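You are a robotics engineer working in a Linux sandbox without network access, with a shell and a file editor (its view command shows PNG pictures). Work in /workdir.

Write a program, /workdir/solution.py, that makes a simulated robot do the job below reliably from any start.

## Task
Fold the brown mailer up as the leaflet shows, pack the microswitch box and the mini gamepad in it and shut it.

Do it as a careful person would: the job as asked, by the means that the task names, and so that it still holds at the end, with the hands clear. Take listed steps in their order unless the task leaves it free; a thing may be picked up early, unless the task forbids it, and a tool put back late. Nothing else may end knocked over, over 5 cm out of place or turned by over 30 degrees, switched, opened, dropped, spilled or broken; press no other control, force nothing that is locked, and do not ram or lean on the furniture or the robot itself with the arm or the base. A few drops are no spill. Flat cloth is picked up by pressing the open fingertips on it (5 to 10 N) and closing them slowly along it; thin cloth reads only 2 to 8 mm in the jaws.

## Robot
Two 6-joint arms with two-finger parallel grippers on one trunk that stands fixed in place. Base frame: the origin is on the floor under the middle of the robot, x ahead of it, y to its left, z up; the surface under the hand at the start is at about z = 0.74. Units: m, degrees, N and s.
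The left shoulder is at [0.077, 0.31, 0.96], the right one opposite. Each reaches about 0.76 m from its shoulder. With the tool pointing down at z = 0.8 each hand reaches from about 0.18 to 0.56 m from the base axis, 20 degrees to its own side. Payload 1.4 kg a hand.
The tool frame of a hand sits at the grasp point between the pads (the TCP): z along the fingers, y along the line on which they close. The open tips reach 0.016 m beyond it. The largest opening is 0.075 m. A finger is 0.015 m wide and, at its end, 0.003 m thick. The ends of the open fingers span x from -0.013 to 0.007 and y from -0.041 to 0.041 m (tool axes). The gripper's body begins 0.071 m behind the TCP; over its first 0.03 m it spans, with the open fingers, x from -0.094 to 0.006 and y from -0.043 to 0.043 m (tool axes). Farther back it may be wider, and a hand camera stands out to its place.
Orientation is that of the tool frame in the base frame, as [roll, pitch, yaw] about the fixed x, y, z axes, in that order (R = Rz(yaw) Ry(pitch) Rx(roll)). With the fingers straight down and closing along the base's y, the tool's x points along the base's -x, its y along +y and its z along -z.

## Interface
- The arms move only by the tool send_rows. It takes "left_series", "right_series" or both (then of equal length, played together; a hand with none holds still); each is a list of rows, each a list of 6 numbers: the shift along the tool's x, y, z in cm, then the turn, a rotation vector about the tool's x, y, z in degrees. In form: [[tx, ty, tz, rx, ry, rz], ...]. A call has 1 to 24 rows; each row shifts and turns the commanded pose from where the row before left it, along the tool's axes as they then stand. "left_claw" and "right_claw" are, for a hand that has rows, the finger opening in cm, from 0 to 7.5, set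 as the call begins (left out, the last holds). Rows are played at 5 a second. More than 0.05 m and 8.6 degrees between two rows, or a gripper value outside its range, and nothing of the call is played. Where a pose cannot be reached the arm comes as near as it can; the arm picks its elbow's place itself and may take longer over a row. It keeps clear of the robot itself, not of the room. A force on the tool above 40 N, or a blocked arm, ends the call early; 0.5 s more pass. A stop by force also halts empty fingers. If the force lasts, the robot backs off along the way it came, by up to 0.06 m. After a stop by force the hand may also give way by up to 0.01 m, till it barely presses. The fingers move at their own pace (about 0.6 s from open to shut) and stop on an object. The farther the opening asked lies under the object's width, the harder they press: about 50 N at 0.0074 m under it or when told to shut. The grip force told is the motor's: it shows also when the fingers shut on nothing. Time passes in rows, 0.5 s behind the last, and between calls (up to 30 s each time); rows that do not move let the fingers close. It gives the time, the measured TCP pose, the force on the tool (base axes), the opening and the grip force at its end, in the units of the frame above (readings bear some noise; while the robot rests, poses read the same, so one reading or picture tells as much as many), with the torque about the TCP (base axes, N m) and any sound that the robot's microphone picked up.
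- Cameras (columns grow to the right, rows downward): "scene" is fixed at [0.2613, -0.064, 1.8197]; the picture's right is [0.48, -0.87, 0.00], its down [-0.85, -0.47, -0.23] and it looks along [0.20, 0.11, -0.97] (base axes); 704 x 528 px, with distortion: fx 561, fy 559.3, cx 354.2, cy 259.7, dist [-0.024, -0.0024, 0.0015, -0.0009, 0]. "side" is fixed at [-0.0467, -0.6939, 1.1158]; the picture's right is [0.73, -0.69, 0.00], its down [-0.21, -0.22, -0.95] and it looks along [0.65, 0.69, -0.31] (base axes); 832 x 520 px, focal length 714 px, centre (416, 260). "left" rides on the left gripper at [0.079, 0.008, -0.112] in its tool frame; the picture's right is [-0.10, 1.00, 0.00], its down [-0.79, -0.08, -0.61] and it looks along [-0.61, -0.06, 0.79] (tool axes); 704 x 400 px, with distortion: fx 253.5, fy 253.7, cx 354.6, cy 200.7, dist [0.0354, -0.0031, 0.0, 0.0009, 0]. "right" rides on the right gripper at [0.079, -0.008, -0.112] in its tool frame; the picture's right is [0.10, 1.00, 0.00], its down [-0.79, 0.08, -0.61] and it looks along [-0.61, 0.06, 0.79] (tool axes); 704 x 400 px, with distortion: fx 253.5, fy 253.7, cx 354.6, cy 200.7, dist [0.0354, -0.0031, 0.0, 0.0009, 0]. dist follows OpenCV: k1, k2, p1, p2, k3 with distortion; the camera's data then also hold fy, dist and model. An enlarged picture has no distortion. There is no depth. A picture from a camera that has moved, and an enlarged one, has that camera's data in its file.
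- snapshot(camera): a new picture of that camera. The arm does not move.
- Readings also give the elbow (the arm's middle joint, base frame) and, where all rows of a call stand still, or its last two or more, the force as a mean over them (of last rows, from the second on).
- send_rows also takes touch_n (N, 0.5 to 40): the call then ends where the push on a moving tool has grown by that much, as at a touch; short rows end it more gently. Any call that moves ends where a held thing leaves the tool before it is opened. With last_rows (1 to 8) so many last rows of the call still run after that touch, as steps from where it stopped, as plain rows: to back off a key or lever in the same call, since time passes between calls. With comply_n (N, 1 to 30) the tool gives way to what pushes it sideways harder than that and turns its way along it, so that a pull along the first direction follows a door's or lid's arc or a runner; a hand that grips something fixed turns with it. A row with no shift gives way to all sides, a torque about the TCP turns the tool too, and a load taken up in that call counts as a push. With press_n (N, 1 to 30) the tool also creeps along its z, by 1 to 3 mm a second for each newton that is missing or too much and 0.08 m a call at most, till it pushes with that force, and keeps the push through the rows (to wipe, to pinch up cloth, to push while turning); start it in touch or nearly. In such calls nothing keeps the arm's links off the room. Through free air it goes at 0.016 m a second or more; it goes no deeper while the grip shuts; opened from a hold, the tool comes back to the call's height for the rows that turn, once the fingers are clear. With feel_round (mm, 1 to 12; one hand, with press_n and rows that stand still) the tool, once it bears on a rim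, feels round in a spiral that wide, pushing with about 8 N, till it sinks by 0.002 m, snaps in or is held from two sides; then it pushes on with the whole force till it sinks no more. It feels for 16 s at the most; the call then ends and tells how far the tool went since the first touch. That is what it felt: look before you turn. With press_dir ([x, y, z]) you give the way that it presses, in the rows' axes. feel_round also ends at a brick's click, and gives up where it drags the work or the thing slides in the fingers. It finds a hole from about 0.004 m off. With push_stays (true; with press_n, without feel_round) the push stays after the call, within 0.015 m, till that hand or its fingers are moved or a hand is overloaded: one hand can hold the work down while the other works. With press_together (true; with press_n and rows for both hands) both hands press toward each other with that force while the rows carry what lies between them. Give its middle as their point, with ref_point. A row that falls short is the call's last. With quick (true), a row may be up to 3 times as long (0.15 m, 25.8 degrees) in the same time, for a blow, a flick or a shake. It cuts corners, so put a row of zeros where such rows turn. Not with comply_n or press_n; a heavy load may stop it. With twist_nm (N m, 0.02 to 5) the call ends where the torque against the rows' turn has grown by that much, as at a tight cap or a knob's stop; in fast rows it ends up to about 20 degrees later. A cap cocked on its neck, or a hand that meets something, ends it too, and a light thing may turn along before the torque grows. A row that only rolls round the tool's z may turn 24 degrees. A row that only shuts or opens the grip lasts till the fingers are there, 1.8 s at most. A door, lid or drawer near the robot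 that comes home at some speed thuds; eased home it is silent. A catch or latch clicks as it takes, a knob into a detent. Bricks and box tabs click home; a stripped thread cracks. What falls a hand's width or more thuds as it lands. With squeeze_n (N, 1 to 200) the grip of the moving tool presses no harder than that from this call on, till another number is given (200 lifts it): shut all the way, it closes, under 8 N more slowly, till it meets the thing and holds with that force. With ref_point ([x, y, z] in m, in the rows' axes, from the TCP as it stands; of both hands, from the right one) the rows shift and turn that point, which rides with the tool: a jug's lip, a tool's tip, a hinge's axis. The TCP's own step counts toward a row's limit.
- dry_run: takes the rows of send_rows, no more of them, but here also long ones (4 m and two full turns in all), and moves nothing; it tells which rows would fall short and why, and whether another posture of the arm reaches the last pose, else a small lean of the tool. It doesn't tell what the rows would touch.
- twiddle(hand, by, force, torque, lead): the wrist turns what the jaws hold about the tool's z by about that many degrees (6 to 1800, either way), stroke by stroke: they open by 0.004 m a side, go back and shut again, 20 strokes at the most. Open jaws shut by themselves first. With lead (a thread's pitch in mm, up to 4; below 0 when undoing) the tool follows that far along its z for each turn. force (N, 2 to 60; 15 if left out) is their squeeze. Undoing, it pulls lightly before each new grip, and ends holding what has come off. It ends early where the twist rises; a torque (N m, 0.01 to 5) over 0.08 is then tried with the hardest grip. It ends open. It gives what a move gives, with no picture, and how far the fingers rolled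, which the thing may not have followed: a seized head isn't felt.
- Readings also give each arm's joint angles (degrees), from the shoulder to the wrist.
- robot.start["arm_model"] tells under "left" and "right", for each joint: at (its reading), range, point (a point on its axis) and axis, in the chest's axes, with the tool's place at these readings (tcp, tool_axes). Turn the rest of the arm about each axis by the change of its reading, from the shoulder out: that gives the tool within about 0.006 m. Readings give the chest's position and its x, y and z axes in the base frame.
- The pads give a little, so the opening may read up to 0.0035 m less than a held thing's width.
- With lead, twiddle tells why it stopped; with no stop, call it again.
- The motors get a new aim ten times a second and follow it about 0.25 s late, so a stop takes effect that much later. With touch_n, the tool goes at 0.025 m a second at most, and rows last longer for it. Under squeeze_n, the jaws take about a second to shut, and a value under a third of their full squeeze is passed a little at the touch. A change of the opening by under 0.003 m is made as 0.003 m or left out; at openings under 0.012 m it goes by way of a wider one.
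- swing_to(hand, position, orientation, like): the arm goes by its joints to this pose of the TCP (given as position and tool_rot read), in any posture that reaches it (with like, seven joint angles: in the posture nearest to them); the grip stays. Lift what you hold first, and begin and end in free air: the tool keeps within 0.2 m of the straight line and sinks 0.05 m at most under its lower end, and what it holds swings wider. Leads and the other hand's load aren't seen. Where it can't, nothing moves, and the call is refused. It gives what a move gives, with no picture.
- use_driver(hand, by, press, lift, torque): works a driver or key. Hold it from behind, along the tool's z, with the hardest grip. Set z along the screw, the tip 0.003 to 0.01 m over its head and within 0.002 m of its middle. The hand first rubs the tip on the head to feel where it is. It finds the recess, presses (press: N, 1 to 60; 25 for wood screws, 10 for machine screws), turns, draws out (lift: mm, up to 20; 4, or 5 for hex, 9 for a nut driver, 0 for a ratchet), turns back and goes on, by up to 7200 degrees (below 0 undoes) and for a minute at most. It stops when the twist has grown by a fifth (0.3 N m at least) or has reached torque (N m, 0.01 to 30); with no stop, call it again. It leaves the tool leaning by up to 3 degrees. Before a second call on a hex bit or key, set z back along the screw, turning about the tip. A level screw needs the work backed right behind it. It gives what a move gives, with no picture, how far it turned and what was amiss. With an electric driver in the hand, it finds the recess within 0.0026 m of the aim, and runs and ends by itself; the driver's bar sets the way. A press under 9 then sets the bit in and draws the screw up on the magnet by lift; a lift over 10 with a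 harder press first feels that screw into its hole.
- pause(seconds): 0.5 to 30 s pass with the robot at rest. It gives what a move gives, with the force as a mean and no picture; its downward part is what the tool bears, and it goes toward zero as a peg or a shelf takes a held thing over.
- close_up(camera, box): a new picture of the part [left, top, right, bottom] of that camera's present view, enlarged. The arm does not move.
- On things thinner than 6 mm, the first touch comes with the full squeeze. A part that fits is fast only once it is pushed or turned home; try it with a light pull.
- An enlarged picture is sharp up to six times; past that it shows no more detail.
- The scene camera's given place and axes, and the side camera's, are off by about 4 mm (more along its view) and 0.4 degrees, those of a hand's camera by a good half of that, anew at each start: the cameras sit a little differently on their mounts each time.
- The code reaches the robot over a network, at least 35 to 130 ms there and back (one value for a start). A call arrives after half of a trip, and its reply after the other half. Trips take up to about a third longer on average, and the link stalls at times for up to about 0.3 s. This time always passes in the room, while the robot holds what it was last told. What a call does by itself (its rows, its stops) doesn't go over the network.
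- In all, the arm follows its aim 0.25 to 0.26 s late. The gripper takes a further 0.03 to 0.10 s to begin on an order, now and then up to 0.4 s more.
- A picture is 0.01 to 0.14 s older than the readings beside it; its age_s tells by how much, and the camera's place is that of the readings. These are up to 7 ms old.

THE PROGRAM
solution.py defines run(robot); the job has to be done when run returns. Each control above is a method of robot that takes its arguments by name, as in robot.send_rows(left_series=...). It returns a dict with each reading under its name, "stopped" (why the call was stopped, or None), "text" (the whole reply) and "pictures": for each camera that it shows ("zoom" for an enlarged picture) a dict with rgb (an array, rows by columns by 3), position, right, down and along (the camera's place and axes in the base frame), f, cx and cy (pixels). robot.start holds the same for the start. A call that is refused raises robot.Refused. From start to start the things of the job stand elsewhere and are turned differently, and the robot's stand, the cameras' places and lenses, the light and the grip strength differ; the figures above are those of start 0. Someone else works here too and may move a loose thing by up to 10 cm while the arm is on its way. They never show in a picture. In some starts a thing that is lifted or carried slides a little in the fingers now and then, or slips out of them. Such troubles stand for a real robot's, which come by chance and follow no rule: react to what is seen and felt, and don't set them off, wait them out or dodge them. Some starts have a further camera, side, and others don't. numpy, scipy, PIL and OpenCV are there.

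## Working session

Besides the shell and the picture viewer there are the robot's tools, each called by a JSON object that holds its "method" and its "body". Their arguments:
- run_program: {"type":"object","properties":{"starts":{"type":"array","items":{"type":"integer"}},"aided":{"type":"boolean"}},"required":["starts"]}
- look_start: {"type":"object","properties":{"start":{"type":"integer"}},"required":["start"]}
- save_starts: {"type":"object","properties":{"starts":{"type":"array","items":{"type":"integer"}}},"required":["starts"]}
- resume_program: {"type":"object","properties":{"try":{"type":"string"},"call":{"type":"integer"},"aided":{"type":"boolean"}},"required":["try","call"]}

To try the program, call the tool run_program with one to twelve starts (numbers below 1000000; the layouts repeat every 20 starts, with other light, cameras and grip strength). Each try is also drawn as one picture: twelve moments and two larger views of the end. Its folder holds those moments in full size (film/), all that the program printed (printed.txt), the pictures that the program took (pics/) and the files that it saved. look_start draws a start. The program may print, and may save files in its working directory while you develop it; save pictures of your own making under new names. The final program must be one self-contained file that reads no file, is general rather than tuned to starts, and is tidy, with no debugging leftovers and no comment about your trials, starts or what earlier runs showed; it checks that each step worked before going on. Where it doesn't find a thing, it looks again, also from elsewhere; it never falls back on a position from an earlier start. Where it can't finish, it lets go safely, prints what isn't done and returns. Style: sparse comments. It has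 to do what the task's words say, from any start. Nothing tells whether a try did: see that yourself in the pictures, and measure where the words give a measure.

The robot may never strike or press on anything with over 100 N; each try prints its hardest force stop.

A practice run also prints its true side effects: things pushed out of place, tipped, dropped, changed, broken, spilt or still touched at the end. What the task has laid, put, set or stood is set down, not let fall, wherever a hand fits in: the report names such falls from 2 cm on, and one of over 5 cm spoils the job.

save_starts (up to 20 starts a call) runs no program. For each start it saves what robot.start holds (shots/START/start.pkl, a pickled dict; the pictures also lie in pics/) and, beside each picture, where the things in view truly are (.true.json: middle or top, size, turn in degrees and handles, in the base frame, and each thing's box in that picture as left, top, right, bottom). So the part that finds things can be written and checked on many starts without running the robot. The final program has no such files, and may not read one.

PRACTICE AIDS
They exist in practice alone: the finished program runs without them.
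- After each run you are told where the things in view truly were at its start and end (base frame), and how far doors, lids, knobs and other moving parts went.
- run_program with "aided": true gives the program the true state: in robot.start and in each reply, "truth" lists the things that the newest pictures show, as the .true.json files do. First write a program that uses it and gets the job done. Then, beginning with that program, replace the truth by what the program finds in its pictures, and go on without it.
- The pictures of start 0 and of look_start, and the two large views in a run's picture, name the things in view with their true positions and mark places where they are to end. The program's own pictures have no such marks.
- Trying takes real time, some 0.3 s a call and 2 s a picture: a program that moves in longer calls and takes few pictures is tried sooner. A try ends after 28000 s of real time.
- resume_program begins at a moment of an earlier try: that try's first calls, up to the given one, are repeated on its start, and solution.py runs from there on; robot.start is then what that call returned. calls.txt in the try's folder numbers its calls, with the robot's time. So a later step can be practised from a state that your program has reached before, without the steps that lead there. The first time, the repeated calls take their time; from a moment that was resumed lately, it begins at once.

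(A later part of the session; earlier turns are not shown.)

View /workdir/tmp/a.png

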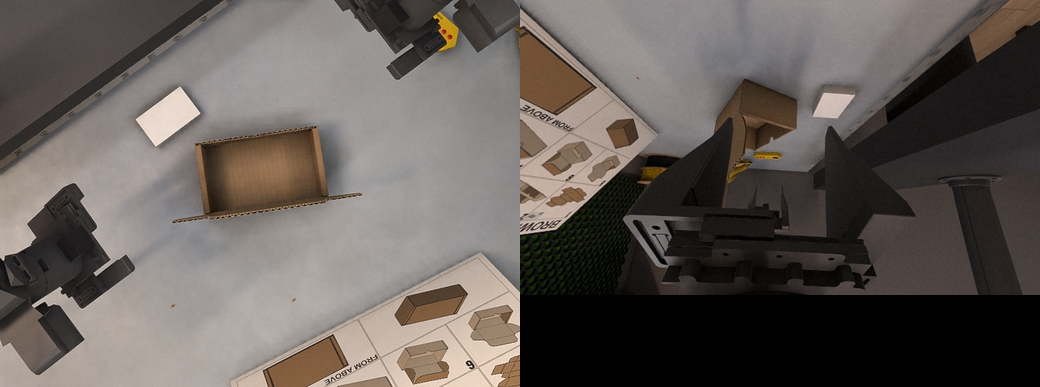

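```bash
cd /workdir; ls; wc -l prog/*.py; cat mk.py
```

```text
brief.sh
dev
mk.py
mk.sh
pics
prog
rec.pkl
runs
shots
show.sh
solution.py
src
start0
tmp
  349 prog/1_rig.py
  103 prog/2_model.py
  355 prog/3_vision.py
  188 prog/4_hands.py
  786 prog/5_job.py
   32 prog/aided.py
   73 prog/dev.py
   40 prog/x.py
 1926 total
import sys,glob,base64,pickle,subprocess,os
# mk.py extra[,extra..]|- [run call] [until=step]   -> solution.py
A=[a for a in sys.argv[1:] if '=' not in a]; O=dict(a.split('=') for a in sys.argv[1:] if '=' in a); st=''
if len(A)>1:
    d=glob.glob('runs/%03d_start%s'%(int(A[1].split(':')[0]),(A[1]+':*').split(':')[1]))[0]; st=base64.b64encode(open(f'{d}/ck_{A[2]}.pkl','rb').read()).decode(); print(os.path.basename(d),'call',A[2])
s='\n\n'.join(open(f).read() for f in sorted(glob.glob('prog/[1-9]_*.py')))
if A[0]=='-': s=''.join(l for l in s.splitlines(True) if not l.lstrip().startswith('log('))
if A[0]!='-': s+='\n\n'+''.join(open(f'prog/{n}.py').read() for n in ['dev']+A[0].split(','))+f'\nUNTIL={O.get("until")!r}\nSTATE="{st}"\n'
open('solution.py','w').write(s)
subprocess.run(['python3','-c',"import runpy; runpy.run_path('/workdir/solution.py')"],cwd='/tmp')
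```

```bash
cd /workdir; cat prog/4_hands.py
```

```text
LOOKOUTS = (300, 360, 960), (380, 250, 1000), (260, 470, 1000)
SURE = .47


class Hands:
    """Both hands at work on the mailer, whose pose and hinge angles are kept up to date."""

    def __init__(self, robot):
        self.rig = Rig(robot)
        self.pose, self.angles = None, {}
        self.bias = dict.fromkeys(HANDS, ZERO)
        self.holder = self.hold = self.anchor = self.load = None
        self.loaded = set()

    def angle(self, name):
        return self.angles.get(name, 0)

    def command(self, hand, touch, pose=None):
        pose = self.pose if pose is None else pose
        Q = about_z(pose[2])
        point = placed(pose, touch.point + self.bias[hand])
        return self.rig.arms[hand].command(point, Q @ touch.R, Q @ touch.force, touch.at)

    def tip(self, hand, at=TIP):
        return (self.rig.tip(hand, at) - placed(self.pose, ZERO)) @ about_z(self.pose[2])

    def here(self, hand):
        return Touch(self.tip(hand), about_z(self.pose[2]).T @ self.rig.pose(hand)[1])

    def together(self, ways, step=8, trim=0, **options):
        """Follow each hand's touches. With `trim`, that share of the last miss is made up for in later moves."""
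        self.rig.move({h: [self.command(h, touch) for touch in way] for h, way in ways.items()}, step, **options)
        self.follow()
        for hand, way in ways.items():
            bias = self.bias[hand] + trim * (way[-1].point - self.tip(hand, way[-1].at))
            self.bias[hand] = bias * min(1, 25 / (np.linalg.norm(bias) + 1e-9))
            (self.loaded.add if way[-1].force.any() else self.loaded.discard)(hand)

    def go(self, hand, *way, step=8, claw=None, trim=0):
        self.together({hand: way}, step, trim, claws=None if claw is None else {hand: claw})

    def fly(self, hand, *way, step=30, claw=None):
        self.bias[hand] = ZERO
        self.go(hand, *way, step=step, claw=claw)

    def rest(self, *hands):
        """Hover beside the mailer, out of the scene camera's way, with the hand's camera on it."""
        square, z = [*self.pose[:2], SQUARE], 200 if self.angle('lid') > 25 else 135
        self.bias.update(dict.fromkeys(hands, ZERO))
        self.loaded -= set(hands)
        self.rig.move({h: [self.command(h, Touch((SIDE[h] * 225, -50, z), tool(SIDE[h] * 90, SIDE[h] * 90, 35)), square)]
                       for h in hands})

    def station(self, hands, x=300, y=360, z=960):
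        self.rig.move({h: [self.rig.arms[h].command(np.array([x, -SIDE[h] * y, z]), DOWN)] for h in hands},
                      claws=dict.fromkeys(hands, 75))

    def press(self, hand, spot, R, force, high):
        """Pin the flat card to the table under a fingertip."""
        touch = Touch((*spot, 4), R)
        self.fly(hand, touch.beside(0, 0, high), touch.beside(0, 0, 8), claw=0)
        self.go(hand, touch.pushing(0, 0, -6), step=4)
        touch = Touch(self.tip(hand), R)
        self.together({hand: [touch.pushing(*force)]}, 5, swing=3)
        return touch

    def attach(self, hand, R):
        """From now on the mailer goes where this hand takes it."""
        self.holder, self.hold = hand, Touch(self.tip(hand), R)
        self.bias[hand] = ZERO
        foot, (p, R) = self.hold.point * [1, 1, 0], self.rig.pose(hand)
        self.anchor = foot, R.T @ (placed(self.pose, foot) - p), self.pose[2] - bearing(R[:, 1])

    def follow(self):
        if self.holder:
            (p, R), (foot, at, yaw) = self.rig.pose(self.holder), self.anchor
            yaw = wrap(yaw + bearing(R[:, 1]))
            self.pose = np.array([*(p + R @ at - about_z(yaw) @ foot)[:2], yaw])

    def bear_down(self, force, step=6):
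        self.go(self.holder, self.hold.pushing(0, 0, -force), step=step)

    def let_go(self):
        hand, hold, self.holder = self.holder, self.hold, None
        self.go(hand, hold, step=12)
        self.rig.grip(hand, 30)
        self.fly(hand, hold.beside(0, -10, 55), hold.beside(SIDE[hand] * 110, -20, 85), step=20)
        self.rest(hand)

    def look(self, *hinges):
        """Measure the mailer's pose and these hinge angles."""
        if self.holder and self.rig.width(self.holder) < .8:
            raise Failed('the mailer slipped from the hand')
        cams = [self.rig.picture('scene', placed(self.pose, (0, 40, 40)), 560)]
        cams += [self.rig.picture(h) for h in HANDS if not (self.load and self.load.hand == h)]
        spreads = {'back': 3} if self.angle('back') > 45 > self.angle('left outer') else {}
        spreads.update(dict.fromkeys(hinges, 18))
        loaded = self.loaded | {self.holder} - {None}
        quality, pose, angles = measure(cams, self.pose, self.angles, spreads, loaded)
        if quality < (.02 if loaded else .1):
            raise Failed('the mailer does not look as it should')
        self.pose, self.angles = pose, angles
        if self.holder:
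            self.attach(self.holder, self.hold.R)
        return cams

    def viewpoints(self):
        """The hands as they stand, and then the free ones at one lookout after the other."""
        yield
        for lookout in LOOKOUTS:
            self.station([h for h in HANDS if h != self.holder], *lookout)
            yield

    def find(self, thing):
        """Where a thing lies on the table."""
        for _ in self.viewpoints():
            for name in ('scene', *HANDS):
                score, pose = spot_thing(self.rig.picture(name), thing)
                if score > SURE:
                    return pose
        raise Failed(f'the {thing.name} is not to be seen')

    def still_held(self):
        """Press the held mailer to the table, and tell whether the fingers still have it where they took it."""
        if not self.pinching(self.holder):
            return False
        try:
            self.bear_down(13)
        except Failed:
            return False
        return self.tip(self.holder)[2] < self.hold.point[2] + 14

    def back_off(self):
        """After a move that went wrong, draw back the hands that do not hold the mailer."""
        for hand in HANDS:
            self.rig.settle(hand)
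        if self.holder and not self.still_held():
            self.rig.settle(self.holder)
            self.holder = None
        for hand in [hand for hand in HANDS[::-1] if hand != self.holder]:
            here = self.here(hand)
            away = here.beside(*(-45 * here.R[:, 2]))
            way = [away, here.beside(0, 0, 45), away.beside(SIDE[hand] * 50, 0, 25)]
            self.rig.grip(hand, min(self.rig.width(hand) + 12, 75), squeeze_n=200)
            if abs(here.point[0]) < 200 or here.point[2] < 60:
                self.bias[hand] = ZERO
                for options in (way[:2], way[2:]):
                    for touch in [touch for touch in options if self.rig.can(hand, self.command(hand, touch))][:1]:
                        self.fly(hand, touch, step=15)
            try:
                self.rest(hand)
            except Failed:
                self.rig.settle(hand)

    def recover(self, *hinges):
        holder = self.holder
        self.back_off()
        sprung = ('front', 'back') if self.holder != holder else ()
        for _ in self.viewpoints():
            with suppress(Failed):
                return self.look(*sprung, *hinges)
        raise Failed('the mailer is not to be seen')

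    def pinching(self, hand):
        return .8 < self.rig.width(hand) < 7

    def pinch(self, hand):
        self.rig.grip(hand, 0, squeeze_n=200)
        if not self.pinching(hand):
            raise Failed(f'the {hand} hand missed the card')

    def insist(self, done, step, *args, hinges=(), tries=3):
        """Repeat a step until `done` holds; after a mishap, back off and look at these hinges first."""
        reason = 'the card would not go where it should'
        for _ in range(tries):
            if done():
                return
            try:
                step(*args)
            except Failed as mishap:
                reason = str(mishap)
                log('MISHAP',mishap,[(f.name,f.lineno) for f in traceback.extract_tb(sys.exc_info()[2])][1:4])
                self.recover(*hinges)
        if not done():
            raise Failed(reason)

    def bring(self, hinge, least, step, *args, also=(), tries=3):
        self.insist(lambda: self.angle(hinge) >= least, step, *args, hinges=(*also, hinge), tries=tries)
```

```bash
cd /workdir; sed -n 1,400p prog/5_job.py
```

```text
Load = namedtuple('Load', 'thing hand R place')
FRONT, REAR = np.array([0, -1, 0]), np.array([0, 1, 0])
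GRASPS = [about_z(flip) @ turn([roll, pitch, 0]) @ DOWN for flip in (0, 180) for roll in (0, -7, 7) for pitch in (0, -20, 20)]
FRONT_EDGE = Touch((36, -118, 0), tool(90, 0, 10), ZERO, jaw(tool(90, 0, 10), 30, FRONT))


def swing(x, R, at, angle, radius, inward=0, onward=0, z=0):
    """A touch on the base and front wall while they are tipped up about the back crease."""
    c, s = polar(angle)
    force = np.array([0, inward * c + onward * s, onward * c - inward * s])
    return Touch(np.array([x, BACK - radius * c, z + radius * s]), R, force, at)


def under_edge(angle, *force):
    R = tool(90, 79, 30)
    return swing(38, R, jaw(R, 9, REAR, 0, 3), angle, 162, *force)


class Job(Hands):
    def __init__(self, robot):
        super().__init__(robot)
        self.edge, self.sides, self.cleared, self.packed = None, {}, set(), set()
        self.surveys = 0

    def find_blank(self):
        self.station(HANDS)
        for _ in self.viewpoints():
            for name in ('scene', *HANDS):
                score, pose = spot_blank(self.rig.picture(name))
                if score > .6:
                    return pose
        raise Failed('the mailer is not to be seen')

    def survey(self):
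        """Find the flat blank, and calibrate arms and cameras on its outline; from higher up if done again."""
        rig, pose, higher = self.rig, self.find_blank(), 45 * self.surveys
        self.surveys += 1
        views = [rig.raw_picture('scene', placed(pose, (0, 70, 0)), 520)]
        for x, y, z, heading, toward, lean in ((325, 230, 884, 30, 0, 0), (305, 190, 866, 10, 45, 30),
                                               (385, 260, 847, 50, 90, 35), (445, 280, 885, 100, 90, 15),
                                               (425, 180, 865, 130, 20, 20)):
            rig.move({h: [rig.arms[h].command(np.array([x, -s * y, z + higher]),
                                              about_z(SQUARE) @ tool(s * heading, s * toward, lean))] * 2
                      for h, s in SIDE.items()})
            views += [rig.raw_picture(h) for h in HANDS]
        self.station(HANDS)
        self.pose = calibrate(rig, views, pose)

    def drag(self, goal):
        """Slide the blank toward `goal` under two fingertips, which trail their wrists so as not to jam."""
        rig = self.rig
        goal = np.array([*goal[:2], self.pose[2] + np.clip(wrap(goal[2] - self.pose[2]), -45, 45)])
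        ahead = max(375, self.edge + 100) - (self.pose[0] + goal[0]) / 2
        raised = ['base'] if self.angle('base') > 3 else []
        row = (80 if raised else np.clip(80 * round(ahead / 80), -80, 80)) + 14 * ramp(self.pose[0] - goal[0], 0, 40)
        spots = {h: np.array([s * 108, row, 4]) for h, s in SIDE.items()}
        ways = {h: unit(placed(goal, spot) - placed(self.pose, spot)) for h, spot in spots.items()}

        def reach(hand, point, force=ZERO):
            R = turn(np.cross(ways[hand], [0, 0, -13])) @ about_z(SQUARE) @ tool(SIDE[hand] * 40, SIDE[hand] * 90, 12)
            return rig.arms[hand].command(point, R, force)

        rig.move({h: [reach(h, placed(self.pose, spots[h] + [0, 0, z])) for z in (100, 12)] for h in HANDS},
                 claws=dict.fromkeys(HANDS, 0))
        rig.move({h: [reach(h, placed(self.pose, spots[h]), (0, 0, -7))] for h in HANDS}, 4)
        self.loaded = set(HANDS)
        for _ in range(6):
            miss = goal - self.pose
            stop = self.pose + miss / max(1, *abs(miss) / (45, 45, 15))
            to = {h: placed(stop, self.tip(h)) for h in HANDS}
            log('   slip',*[self.tip(h)-spots[h] for h in HANDS])
            if (np.all(abs(miss) < (3, 8, 2.5)) or max((to[h] - rig.tip(h)) @ ways[h] for h in HANDS) < 2
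                    or max(abs(self.tip(h) - spots[h]).max() for h in HANDS) > 20):
                break
            pull = {h: 3 * unit(to[h] - rig.tip(h)) for h in HANDS}
            for _ in range(4):
                rig.move({h: [reach(h, to[h], pull[h] - [0, 0, 7])] for h in HANDS}, 8)
                gaps = {h: (to[h] - rig.tip(h)) * [1, 1, 0] for h in HANDS}
                log('   tips',*gaps.values(),[rig.last[h+'_ft_force'] for h in HANDS])
                if max(gaps[h] @ ways[h] for h in HANDS) < 2:
                    break
                pull = {h: pull[h] + np.clip(.25 * gaps[h], -2, 2) for h in HANDS}
            self.pose = stop
            self.look(*raised)
        for z, step in ((0, 6), (90, 30)):
            rig.move({h: [reach(h, rig.tip(h) + [0, 0, z])] for h in HANDS}, step)
        self.rest(*HANDS)
        self.look(*raised)

    def lift_edge(self, push):
        """Take the front edge up by the friction of one finger pad, which leaves the back crease a little bent."""
        edge, R, at = FRONT_EDGE, FRONT_EDGE.R, FRONT_EDGE.at
        self.fly('right', edge.beside(0, -2, 40), edge.beside(0, 0, 10))
        self.go('right', edge.pushing(0, 0, -3), step=4)
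        z = self.tip('right', at)[2]
        self.go('right', edge.beside(0, 10, z).pushing(0, 5, -2), step=4)
        radius = BACK - self.tip('right', at)[1]
        way = [swing(36, R, at, a, radius, push, onward, z)
               for a, onward in ((0, -1), (10, 1.5), (20, 2.2), (30, 2.2), (36, 2.2))]
        self.go('right', *(way if self.rig.can('right', self.command('right', way[-1])) else way[:-1]))
        self.angles.update(base=32, front=6)
        self.look('base')
        lifted = self.angle('base') > 18
        if lifted:
            self.go('right', *[swing(36, R, at, a, radius, inward, onward, z)
                               for a, inward, onward in ((30, 5, 1), (20, 2, 0), (20, -3, 0))], step=15)
        self.angles.update(base=6 * lifted, front=0)
        return lifted

    def tip_base(self, pushes):
        """Pin the back wall, and tip the base up until it stays clear of the table."""
        self.lay_square()
        self.fly('right', FRONT_EDGE.beside(0, 0, 70), claw=30)
        pin = self.press('left', (-20, 100), tool(-90, -94, 41), (1, -2, -15), 66)
        if self.angle('base') > 4 or self.lift_edge(next(pushes)):
            start = self.angle('base')
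            self.fly('right', under_edge(start + 16).beside(0, -18, 0), claw=0)
            self.fly('right', under_edge(start).beside(0, -8, 0), step=12)
            self.go('right', *[under_edge(a, 4.5, min(2.2, (a - start) / 10)) for a in np.linspace(start, 75, 7)], step=12)
            self.go('right', *[under_edge(a, 2, 1) for a in (65, 50, 40)], under_edge(35).beside(0, -40, 0), step=15)
            self.angles['base'] = 29
        self.rest('right')
        self.fly('left', pin, pin.beside(0, 0, 70), pin.beside(-150, -40, 130), step=20)
        self.rest('left')
        self.look('base')

    def crease_back(self):
        """Pin the lid and lay the base right over, so that the back crease comes to rest near square."""
        R, pin = tool(90, 60, 30), Touch((-40, 243, 4), tool(-90, -80, 38))
        edge, face = jaw(R, 9, REAR, 0, 3), jaw(R, 4, REAR)

        def handy():
            return (np.all(abs(self.pose[1:] - (0, SQUARE)) < (45, 18))
                    and self.command('left', pin.beside(0, 8, 35).pushing(0, -1, -12)).margin > 20)

        self.insist(handy, self.drag, (max(340, self.edge + 62), 0, SQUARE + 7), hinges=('base',), tries=4)
        self.fly('left', pin.beside(-110, -73, 126))
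        pin = self.press('left', pin.point[:2], pin.R, (0, -1, -12), 35)
        if self.angle('base') < 15:
            self.look('base')
            if abs(self.tip('left') - pin.point).max() > 12:
                raise Failed('the blank slid from under the finger')
        start = self.angle('base') - 2.5
        self.fly('right', swing(45, R, edge, start, 162).beside(20, -20, 40), claw=0)
        self.go('right', swing(45, R, edge, start, 162).beside(0, -10, 0),
                *[swing(45, R, edge, a, 162, 3, a / 35) for a in (40, 50, 65, 80) if a > start], step=12)
        self.go('right', *[swing(45, R, face, a, r, 0, force) for a, r, force in
                           ((92, 146, 2.4), (105, 140, 2.4), (115, 122, 2.9), (124, 100, 3.5), (132, 88, 4))], step=12)
        self.go('right', *[swing(45, R, face, a, 88, -2, force) for a, force in ((138, 5), (143, 7))])
        self.rig.wait(8)
        clear = swing(45, R, face, 65, 150)
        self.go('right', *[swing(45, R, face, a, r, 0, force) for a, r, force in
                           ((135, 88, 4), (122, 105, 2), (110, 130, 1), (95, 146, .5), (80, 146, 0))],
                clear, clear.beside(60, -25, 20), step=15)
        self.fly('left', pin, pin.beside(0, 0, 30), pin.beside(-150, -70, 150), pin.beside(-200, -220, 170), step=20)
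        self.rest(*HANDS)
        self.angles['base'] = 80
        self.look('base')

    def stand_walls(self):
        """Pinch the front wall and bring the base down: the front wall folds up and the back wall rises.

        The blank is first drawn nearer, in case its far end has slid under something.
        """
        start, R = self.angle('base'), tool(-90, -90, 36)

        def grasp(radius, angle, beyond=0):
            Q = about_x(90 - angle)
            return Touch(swing(-40, R, TIP, angle, radius, z=1.5).point + Q @ [0, 0, beyond], Q @ R)

        def lowered(angle):
            Q = about_x((90 - start) * angle / start)
            return Touch(grasp(103, angle).point + Q @ [0, 0, 24] + FRONT * 30 * angle / start, Q @ R).pushing(0, 0, -6)

        self.fly('left', grasp(205, start).beside(-110, -10, 0), grasp(205, start), grasp(175, start), claw=45)
        self.fly('left', grasp(127, start), step=20)
        self.pinch('left')
        self.go('left', grasp(127, start).beside(0, -30, 0), *[lowered(a) for a in np.linspace(start, 0, 9)[1:]], step=10)
        self.angles.update(base=0, front=89, back=start - 11)
        self.attach('left', R)
        self.bear_down(13)
        self.look('back')

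    def slide(self, goal):
        """Slide the held mailer along the table."""
        start, touch = self.pose, self.hold.pushing(0, 0, -2)
        way = [self.command(self.holder, touch, start + u * (np.array(goal) - start)) for u in (0, .25, .5, .75, 1, 1)]
        self.rig.move({self.holder: way}, 15, 4)
        self.follow()

    def hold_front(self, hand):
        """Take the mailer by its front wall and keep that upright, then free the other hand."""
        s, lean = SIDE[hand], 0 if self.holder else max(0, 86 - self.angle('front'))
        upright = Touch((s * 40, -50, 34), tool(s * 90, s * 90, 36))
        touch = upright.leaning_out(-BACK, lean)
        self.fly(hand, *[upright.beside(s * x, 0, z).leaning_out(-BACK, lean) for x, z in ((50, 56), (20, 36))], touch, claw=35)
        self.pinch(hand)
        if lean > 5:
            self.go(hand, *[upright.leaning_out(-BACK, a).pushing(0, 0, -10) for a in np.linspace(lean, 0, 4)])
        self.go(hand, Touch(self.tip(hand), upright.R).pushing(0, 0, -13), step=6)
        if self.holder:
            self.let_go()
        self.attach(hand, upright.R)
        self.angles['front'] = 89
        self.look()

    def held_by(self, hand):
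        self.insist(lambda: self.holder == hand, self.hold_front, hand, hinges=('front',))

    def fold_flap(self, hand, name, touch, top, approach, leave, linger=0):
        """Push an ear or a wing round well past square, as the card springs about half way back."""
        self.held_by(OTHER[hand])
        s, start = SIDE[hand], self.angle(name)
        first = touch(start, 0)
        normal = fold({**self.angles, name: start})[name][0][:, 2]
        first = first.beside(*(-11 * normal))
        self.fly(hand, *[first.beside(s * x, y, z) for x, y, z in approach], first, claw=0)
        for angles in np.array_split(np.linspace(start, top, 9), 4):
            self.go(hand, *[touch(a, 1) for a in angles], trim=.3)
        if linger:
            self.go(hand, touch(top, 1.6))
            self.rig.wait(linger)
        self.fly(hand, *[touch(a, 0) for a in np.linspace(top - 20, .38 * top, 5)], step=15)
        self.fly(hand, *[touch(.38 * top, 0).beside(s * x, y, z) for x, y, z in leave])
        self.rest(hand)
        self.angles[name] = .54 * top
        self.look(name)

    def fold_back_ear(self, hand):
        s, name = SIDE[hand], f'{hand} back ear'
        table = ((0, -30, 60, 58, 40, self.angle('back')), (45, -30, 60, 58, 36, 86), (90, -15, 40, 52, 33, 86),
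                 (125, 0, 15, 50, 33, 78), (160, 0, 0, 55, 33, 64), (180, 0, 0, 55, 33, 58))

        def touch(angle, share):
            heading, toward, lean, radius, back = blend(table, angle)
            return contact(name, {'back': back, name: angle}, (s * (EAR_X + radius), BACK + 22),
                           tool(s * heading, s * toward, lean), 45 * share)

        self.fold_flap(hand, name, touch, 176, ((45, 0, 70), (35, 0, 5)), ((30, 0, 20), (60, -30, 70)))

    def fold_front_ear(self, hand):
        s, name = SIDE[hand], f'{hand} front ear'

        def touch(angle, share):
            R = about_x(np.interp(angle, (110, 170), (0, -18))) @ tool(s * 90, s * 90, 40)
            return contact(name, {'front': 90, name: angle}, (s * (EAR_X + 34), -BACK - 28), R, 45 * share)

        self.fold_flap(hand, name, touch, 172, ((20, 0, 70),), ((30, -10, 10), (80, 0, 40)))

    def draw_back_up(self, hand):
        """Pinch a back ear and turn it down, which stands the back wall up; it then springs back only a little."""
        s, name = SIDE[hand], f'{hand} back ear'
        ear = min(self.angle(name), 90)

        def touch(back):
            point = on(name, {'back': back, name: ear}, (s * (EAR_X + 24), BACK + 35))
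            return Touch(point, about_x(back - 90) @ about_z(s * (90 - ear)) @ tool(0, 0, 45))

        first = touch(self.angle('back'))
        self.fly(hand, first.beside(*(-85 * first.R[:, 2])), first.beside(*(-45 * first.R[:, 2])), claw=26)
        self.fly(hand, first, step=15)
        self.pinch(hand)
        self.go(hand, *[touch(a) for a in np.linspace(self.angle('back'), 101, 5)], step=6)
        self.rig.wait(10)
        self.rig.grip(hand, 18)

    def pinch_ears(self, hand):
        """Take both ears of one side in one grip, so that one hand keeps the front and back walls upright.

        The front wall is leaned out as far as the back wall sags; both rise as the grip goes down to the floor.
        """
        holder, y, extra = OTHER[hand], 6, 1.5
        self.held_by(holder)
        for least in (84.8, 84.4, 84, 84):
            self.draw_back_up(hand)
            self.look('back')
            seat, drop = Touch((SIDE[hand] * (EAR_X + 1), y, 7), tool(0, 0, 32)), 89 - self.angle('back') + extra
            hold = self.hold.pushing(0, 0, -10)
            self.go(holder, hold.leaning_out(-BACK, 1.1 * drop), step=6)
            self.go(hand, seat.beside(0, 0, 24), seat.beside(0, 0, 12), trim=.7)
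            self.go(hand, seat.beside(0, 0, -2).pushing(0, 0, -5), step=5)
            seat = seat.beside(0, 0, np.clip(self.tip(hand)[2] - 8, -4, 5))
            first = seat.leaning_out(BACK, drop)
            self.go(hand, first, trim=.7)
            self.go(hand, first, trim=.5)
            self.go(hand, first)
            self.pinch(hand)
            shares = (.75, .5, .25, 0, 0)
            self.together({hand: [seat.leaning_out(BACK, u * drop).pushing(0, 0, -14 * min(1, 1.5 - u)) for u in shares],
                           holder: [hold.leaning_out(-BACK, 1.1 * u * drop - 1) for u in shares]}, 6)
            self.go(holder, self.hold, step=12)
            self.rig.grip(holder, 30)
            self.angles.update(front=88, back=88)
            self.look('front', 'back')
            front, back = self.angle('front'), self.angle('back')
            if min(front, back) > least and back < 92:
                self.let_go()
                return self.attach(hand, seat.R)
            y, extra = (y - 2.5, extra) if front < 82 else (y + (back < 83) * 2, extra + np.clip(88.5 - back, -2, 1))
            self.pinch(holder)
            self.bear_down(10)
            self.go(hand, Touch(self.tip(hand), seat.R))
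            self.rig.grip(hand, 18)
            self.fly(hand, seat.beside(0, 0, 16), seat.beside(0, 0, 60), step=10)
            self.angles.update(front=89, back=78)
        raise Failed('the front and back walls could not be held upright')

    def roll(self, hand):
        """Raise a side wall and roll it over the ears, ending with the jaws astride it."""
        s, holder = SIDE[hand], self.holder
        outer, top, inner = (f'{hand} {name}' for name in ('outer', 'top', 'inner'))

        def leaning(aside, ahead):
            return turn([0, s * aside, 0]) @ tool(0, 0, ahead)

        def touch(raised, rolled, reach, aside, ahead, width, force, y=-12):
            t = contact(inner, {outer: raised, top: rolled / 2, inner: rolled / 2}, (s * (INNER_X + reach), y),
                        leaning(aside, ahead), 1, width, np.array([-s, 0, 0]))
            return t.pushing(*force * unit(t.force))

        low = Touch((s * 235, -30, 15), leaning(52, 0))
        self.fly(hand, low.beside(0, 0, 45), low, claw=0)
        self.go(holder, self.hold.pushing(0, 0, -4), self.hold.beside(0, 0, 42), step=10)
        self.go(hand, low.beside(-s * 38, 0, 0))
        self.go(hand, *[touch(a, 0, 44, 48, 0, 0, 1.5, -30) for a in (12, 20)])
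        self.go(holder, self.hold.pushing(0, 0, -4), self.hold.pushing(0, 0, -16), step=10)
        self.go(hand, *[touch(a, 0, 44, 48, a / 3, 0, 1.8, a / 4 - 30) for a in (25, 35, 45, 60)], step=10)
        self.angles.update({outer: 55, top: 8, inner: 7})
        self.look(outer)
        if self.angle(outer) < 30:
            self.angles.update({top: 0, inner: 0})
            raise Failed(f'the {hand} side wall slipped off the finger')
        self.go(hand, touch(68, 0, 28, 42, 24, 0, 2), touch(72, 0, 15, 35, 28, 0, 2), step=10)
        self.rig.grip(hand, 45)
        for stage in (((88, 8, 30, 33, 3), (90, 25, 34, 30, 4), (90, 45, 36, 25, 4)),
                      ((90, 70, 38, 22, 5), (90, 90, 38, 20, 5)), ((90, 105, 38, 15, 5), (90, 120, 38, 10, 5))):
            self.go(hand, *[touch(*row[:4], 30, 45, row[4]) for row in stage])
        wall = Touch((s * 85, -12, 22), leaning(0, 30))
        self.go(hand, *[wall.beside(-s * 17, 0, z).pushing(0, 0, -2) for z in (13, 0)])
        self.go(hand, *[wall.beside(-s * 10, 0, 0)] * 2, claw=30)

    def seat(self, hand):
        """Squeeze the rolled wall and tip the grip inward, so that the inner pad draws the tab down into its slot."""
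        s, clicks = SIDE[hand], self.rig.clicks
        wall = Touch((s * 85, -7, 30), tool(0, 0, 42), ZERO, np.array([0, 0, 5.]))
        self.go(hand, wall.beside(-s * 10, 0, 0))
        for push in (13, 18, 10):
            self.go(hand, *[wall.pushing(0, 0, -2)] * 3, step=4, claw=8)
            for tilt in (0, 5, 10, 13, 17):
                if tilt < 15 or self.rig.clicks == clicks:
                    tilted = Touch(self.tip(hand, wall.at), turn([0, -s * tilt, 0]) @ wall.R, ZERO, wall.at)
                    self.go(hand, tilted.pushing(0, 0, -push))
            self.go(hand, wall, step=12)
            self.go(hand, wall, wall, claw=30)
            if self.rig.clicks > clicks:
                break
        else:
            self.rig.grip(hand, 60)
        self.fly(hand, wall.beside(0, -12, 58), wall.beside(s * 95, -12, 78), step=20)
        self.rest(hand)
        rolled = {f'{hand} outer': 90, f'{hand} top': 81, f'{hand} inner': 98}
        self.angles.update(rolled)
        self.look(f'{hand} outer', 'back')
        if self.angle(f'{hand} outer') > (62 if self.rig.clicks > clicks else 78):
            self.angles.update({**rolled, f'{hand} front ear': 90, f'{hand} back ear': 90})

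    def press_top(self, hand):
        """Push a rolled wall's top down flat, which drives its tab home."""
        s = SIDE[hand]
        if self.holder:
            self.let_go()
            self.look()
        top = Touch((s * 82, -10, 62), tool(s * 90, 0, 8))
        aside = top.beside(s * 100, -15, 60)
        self.fly(hand, aside, top.beside(0, 0, 35), claw=0)
        self.go(hand, top.beside(0, 0, 10), trim=.8)
        self.go(hand, top.pushing(0, 0, -5), step=4)
        if abs(self.tip(hand)[2] - 63) > 7:
            raise Failed(f'the finger missed the {hand} side wall')
        self.go(hand, *[top.pushing(0, 0, -13)] * 3, step=5)
        self.go(hand, top, top.beside(0, 0, 20), step=10)
        self.fly(hand, aside)
        self.rest(hand)
        self.angles.update({f'{hand} top': 89, f'{hand} inner': 90.5})
        self.look()

    def pick(self, thing):
        """Grip a thing across its width, as upright as the arm's reach allows, looking at it again on the way down."""
        rig, pose, hand = self.rig, self.find(thing), self.sides[thing]

        def over(z, grasp):
            return rig.arms[hand].command(np.array([*pose[:2], TABLE + z]), about_z(pose[2]) @ grasp)

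        def ease(grasp):
            command = over(90, grasp)
            return min(command.margin, 8) - abs(command.roll) / 50 - 150 * (1 + grasp[2, 2])

        def still_there(height):
            rig.move({hand: [over(height, grasp)] * 2}, claws={hand: 75}, squeeze_n=200)
            score, seen = spot_thing(rig.picture(hand), thing)
```

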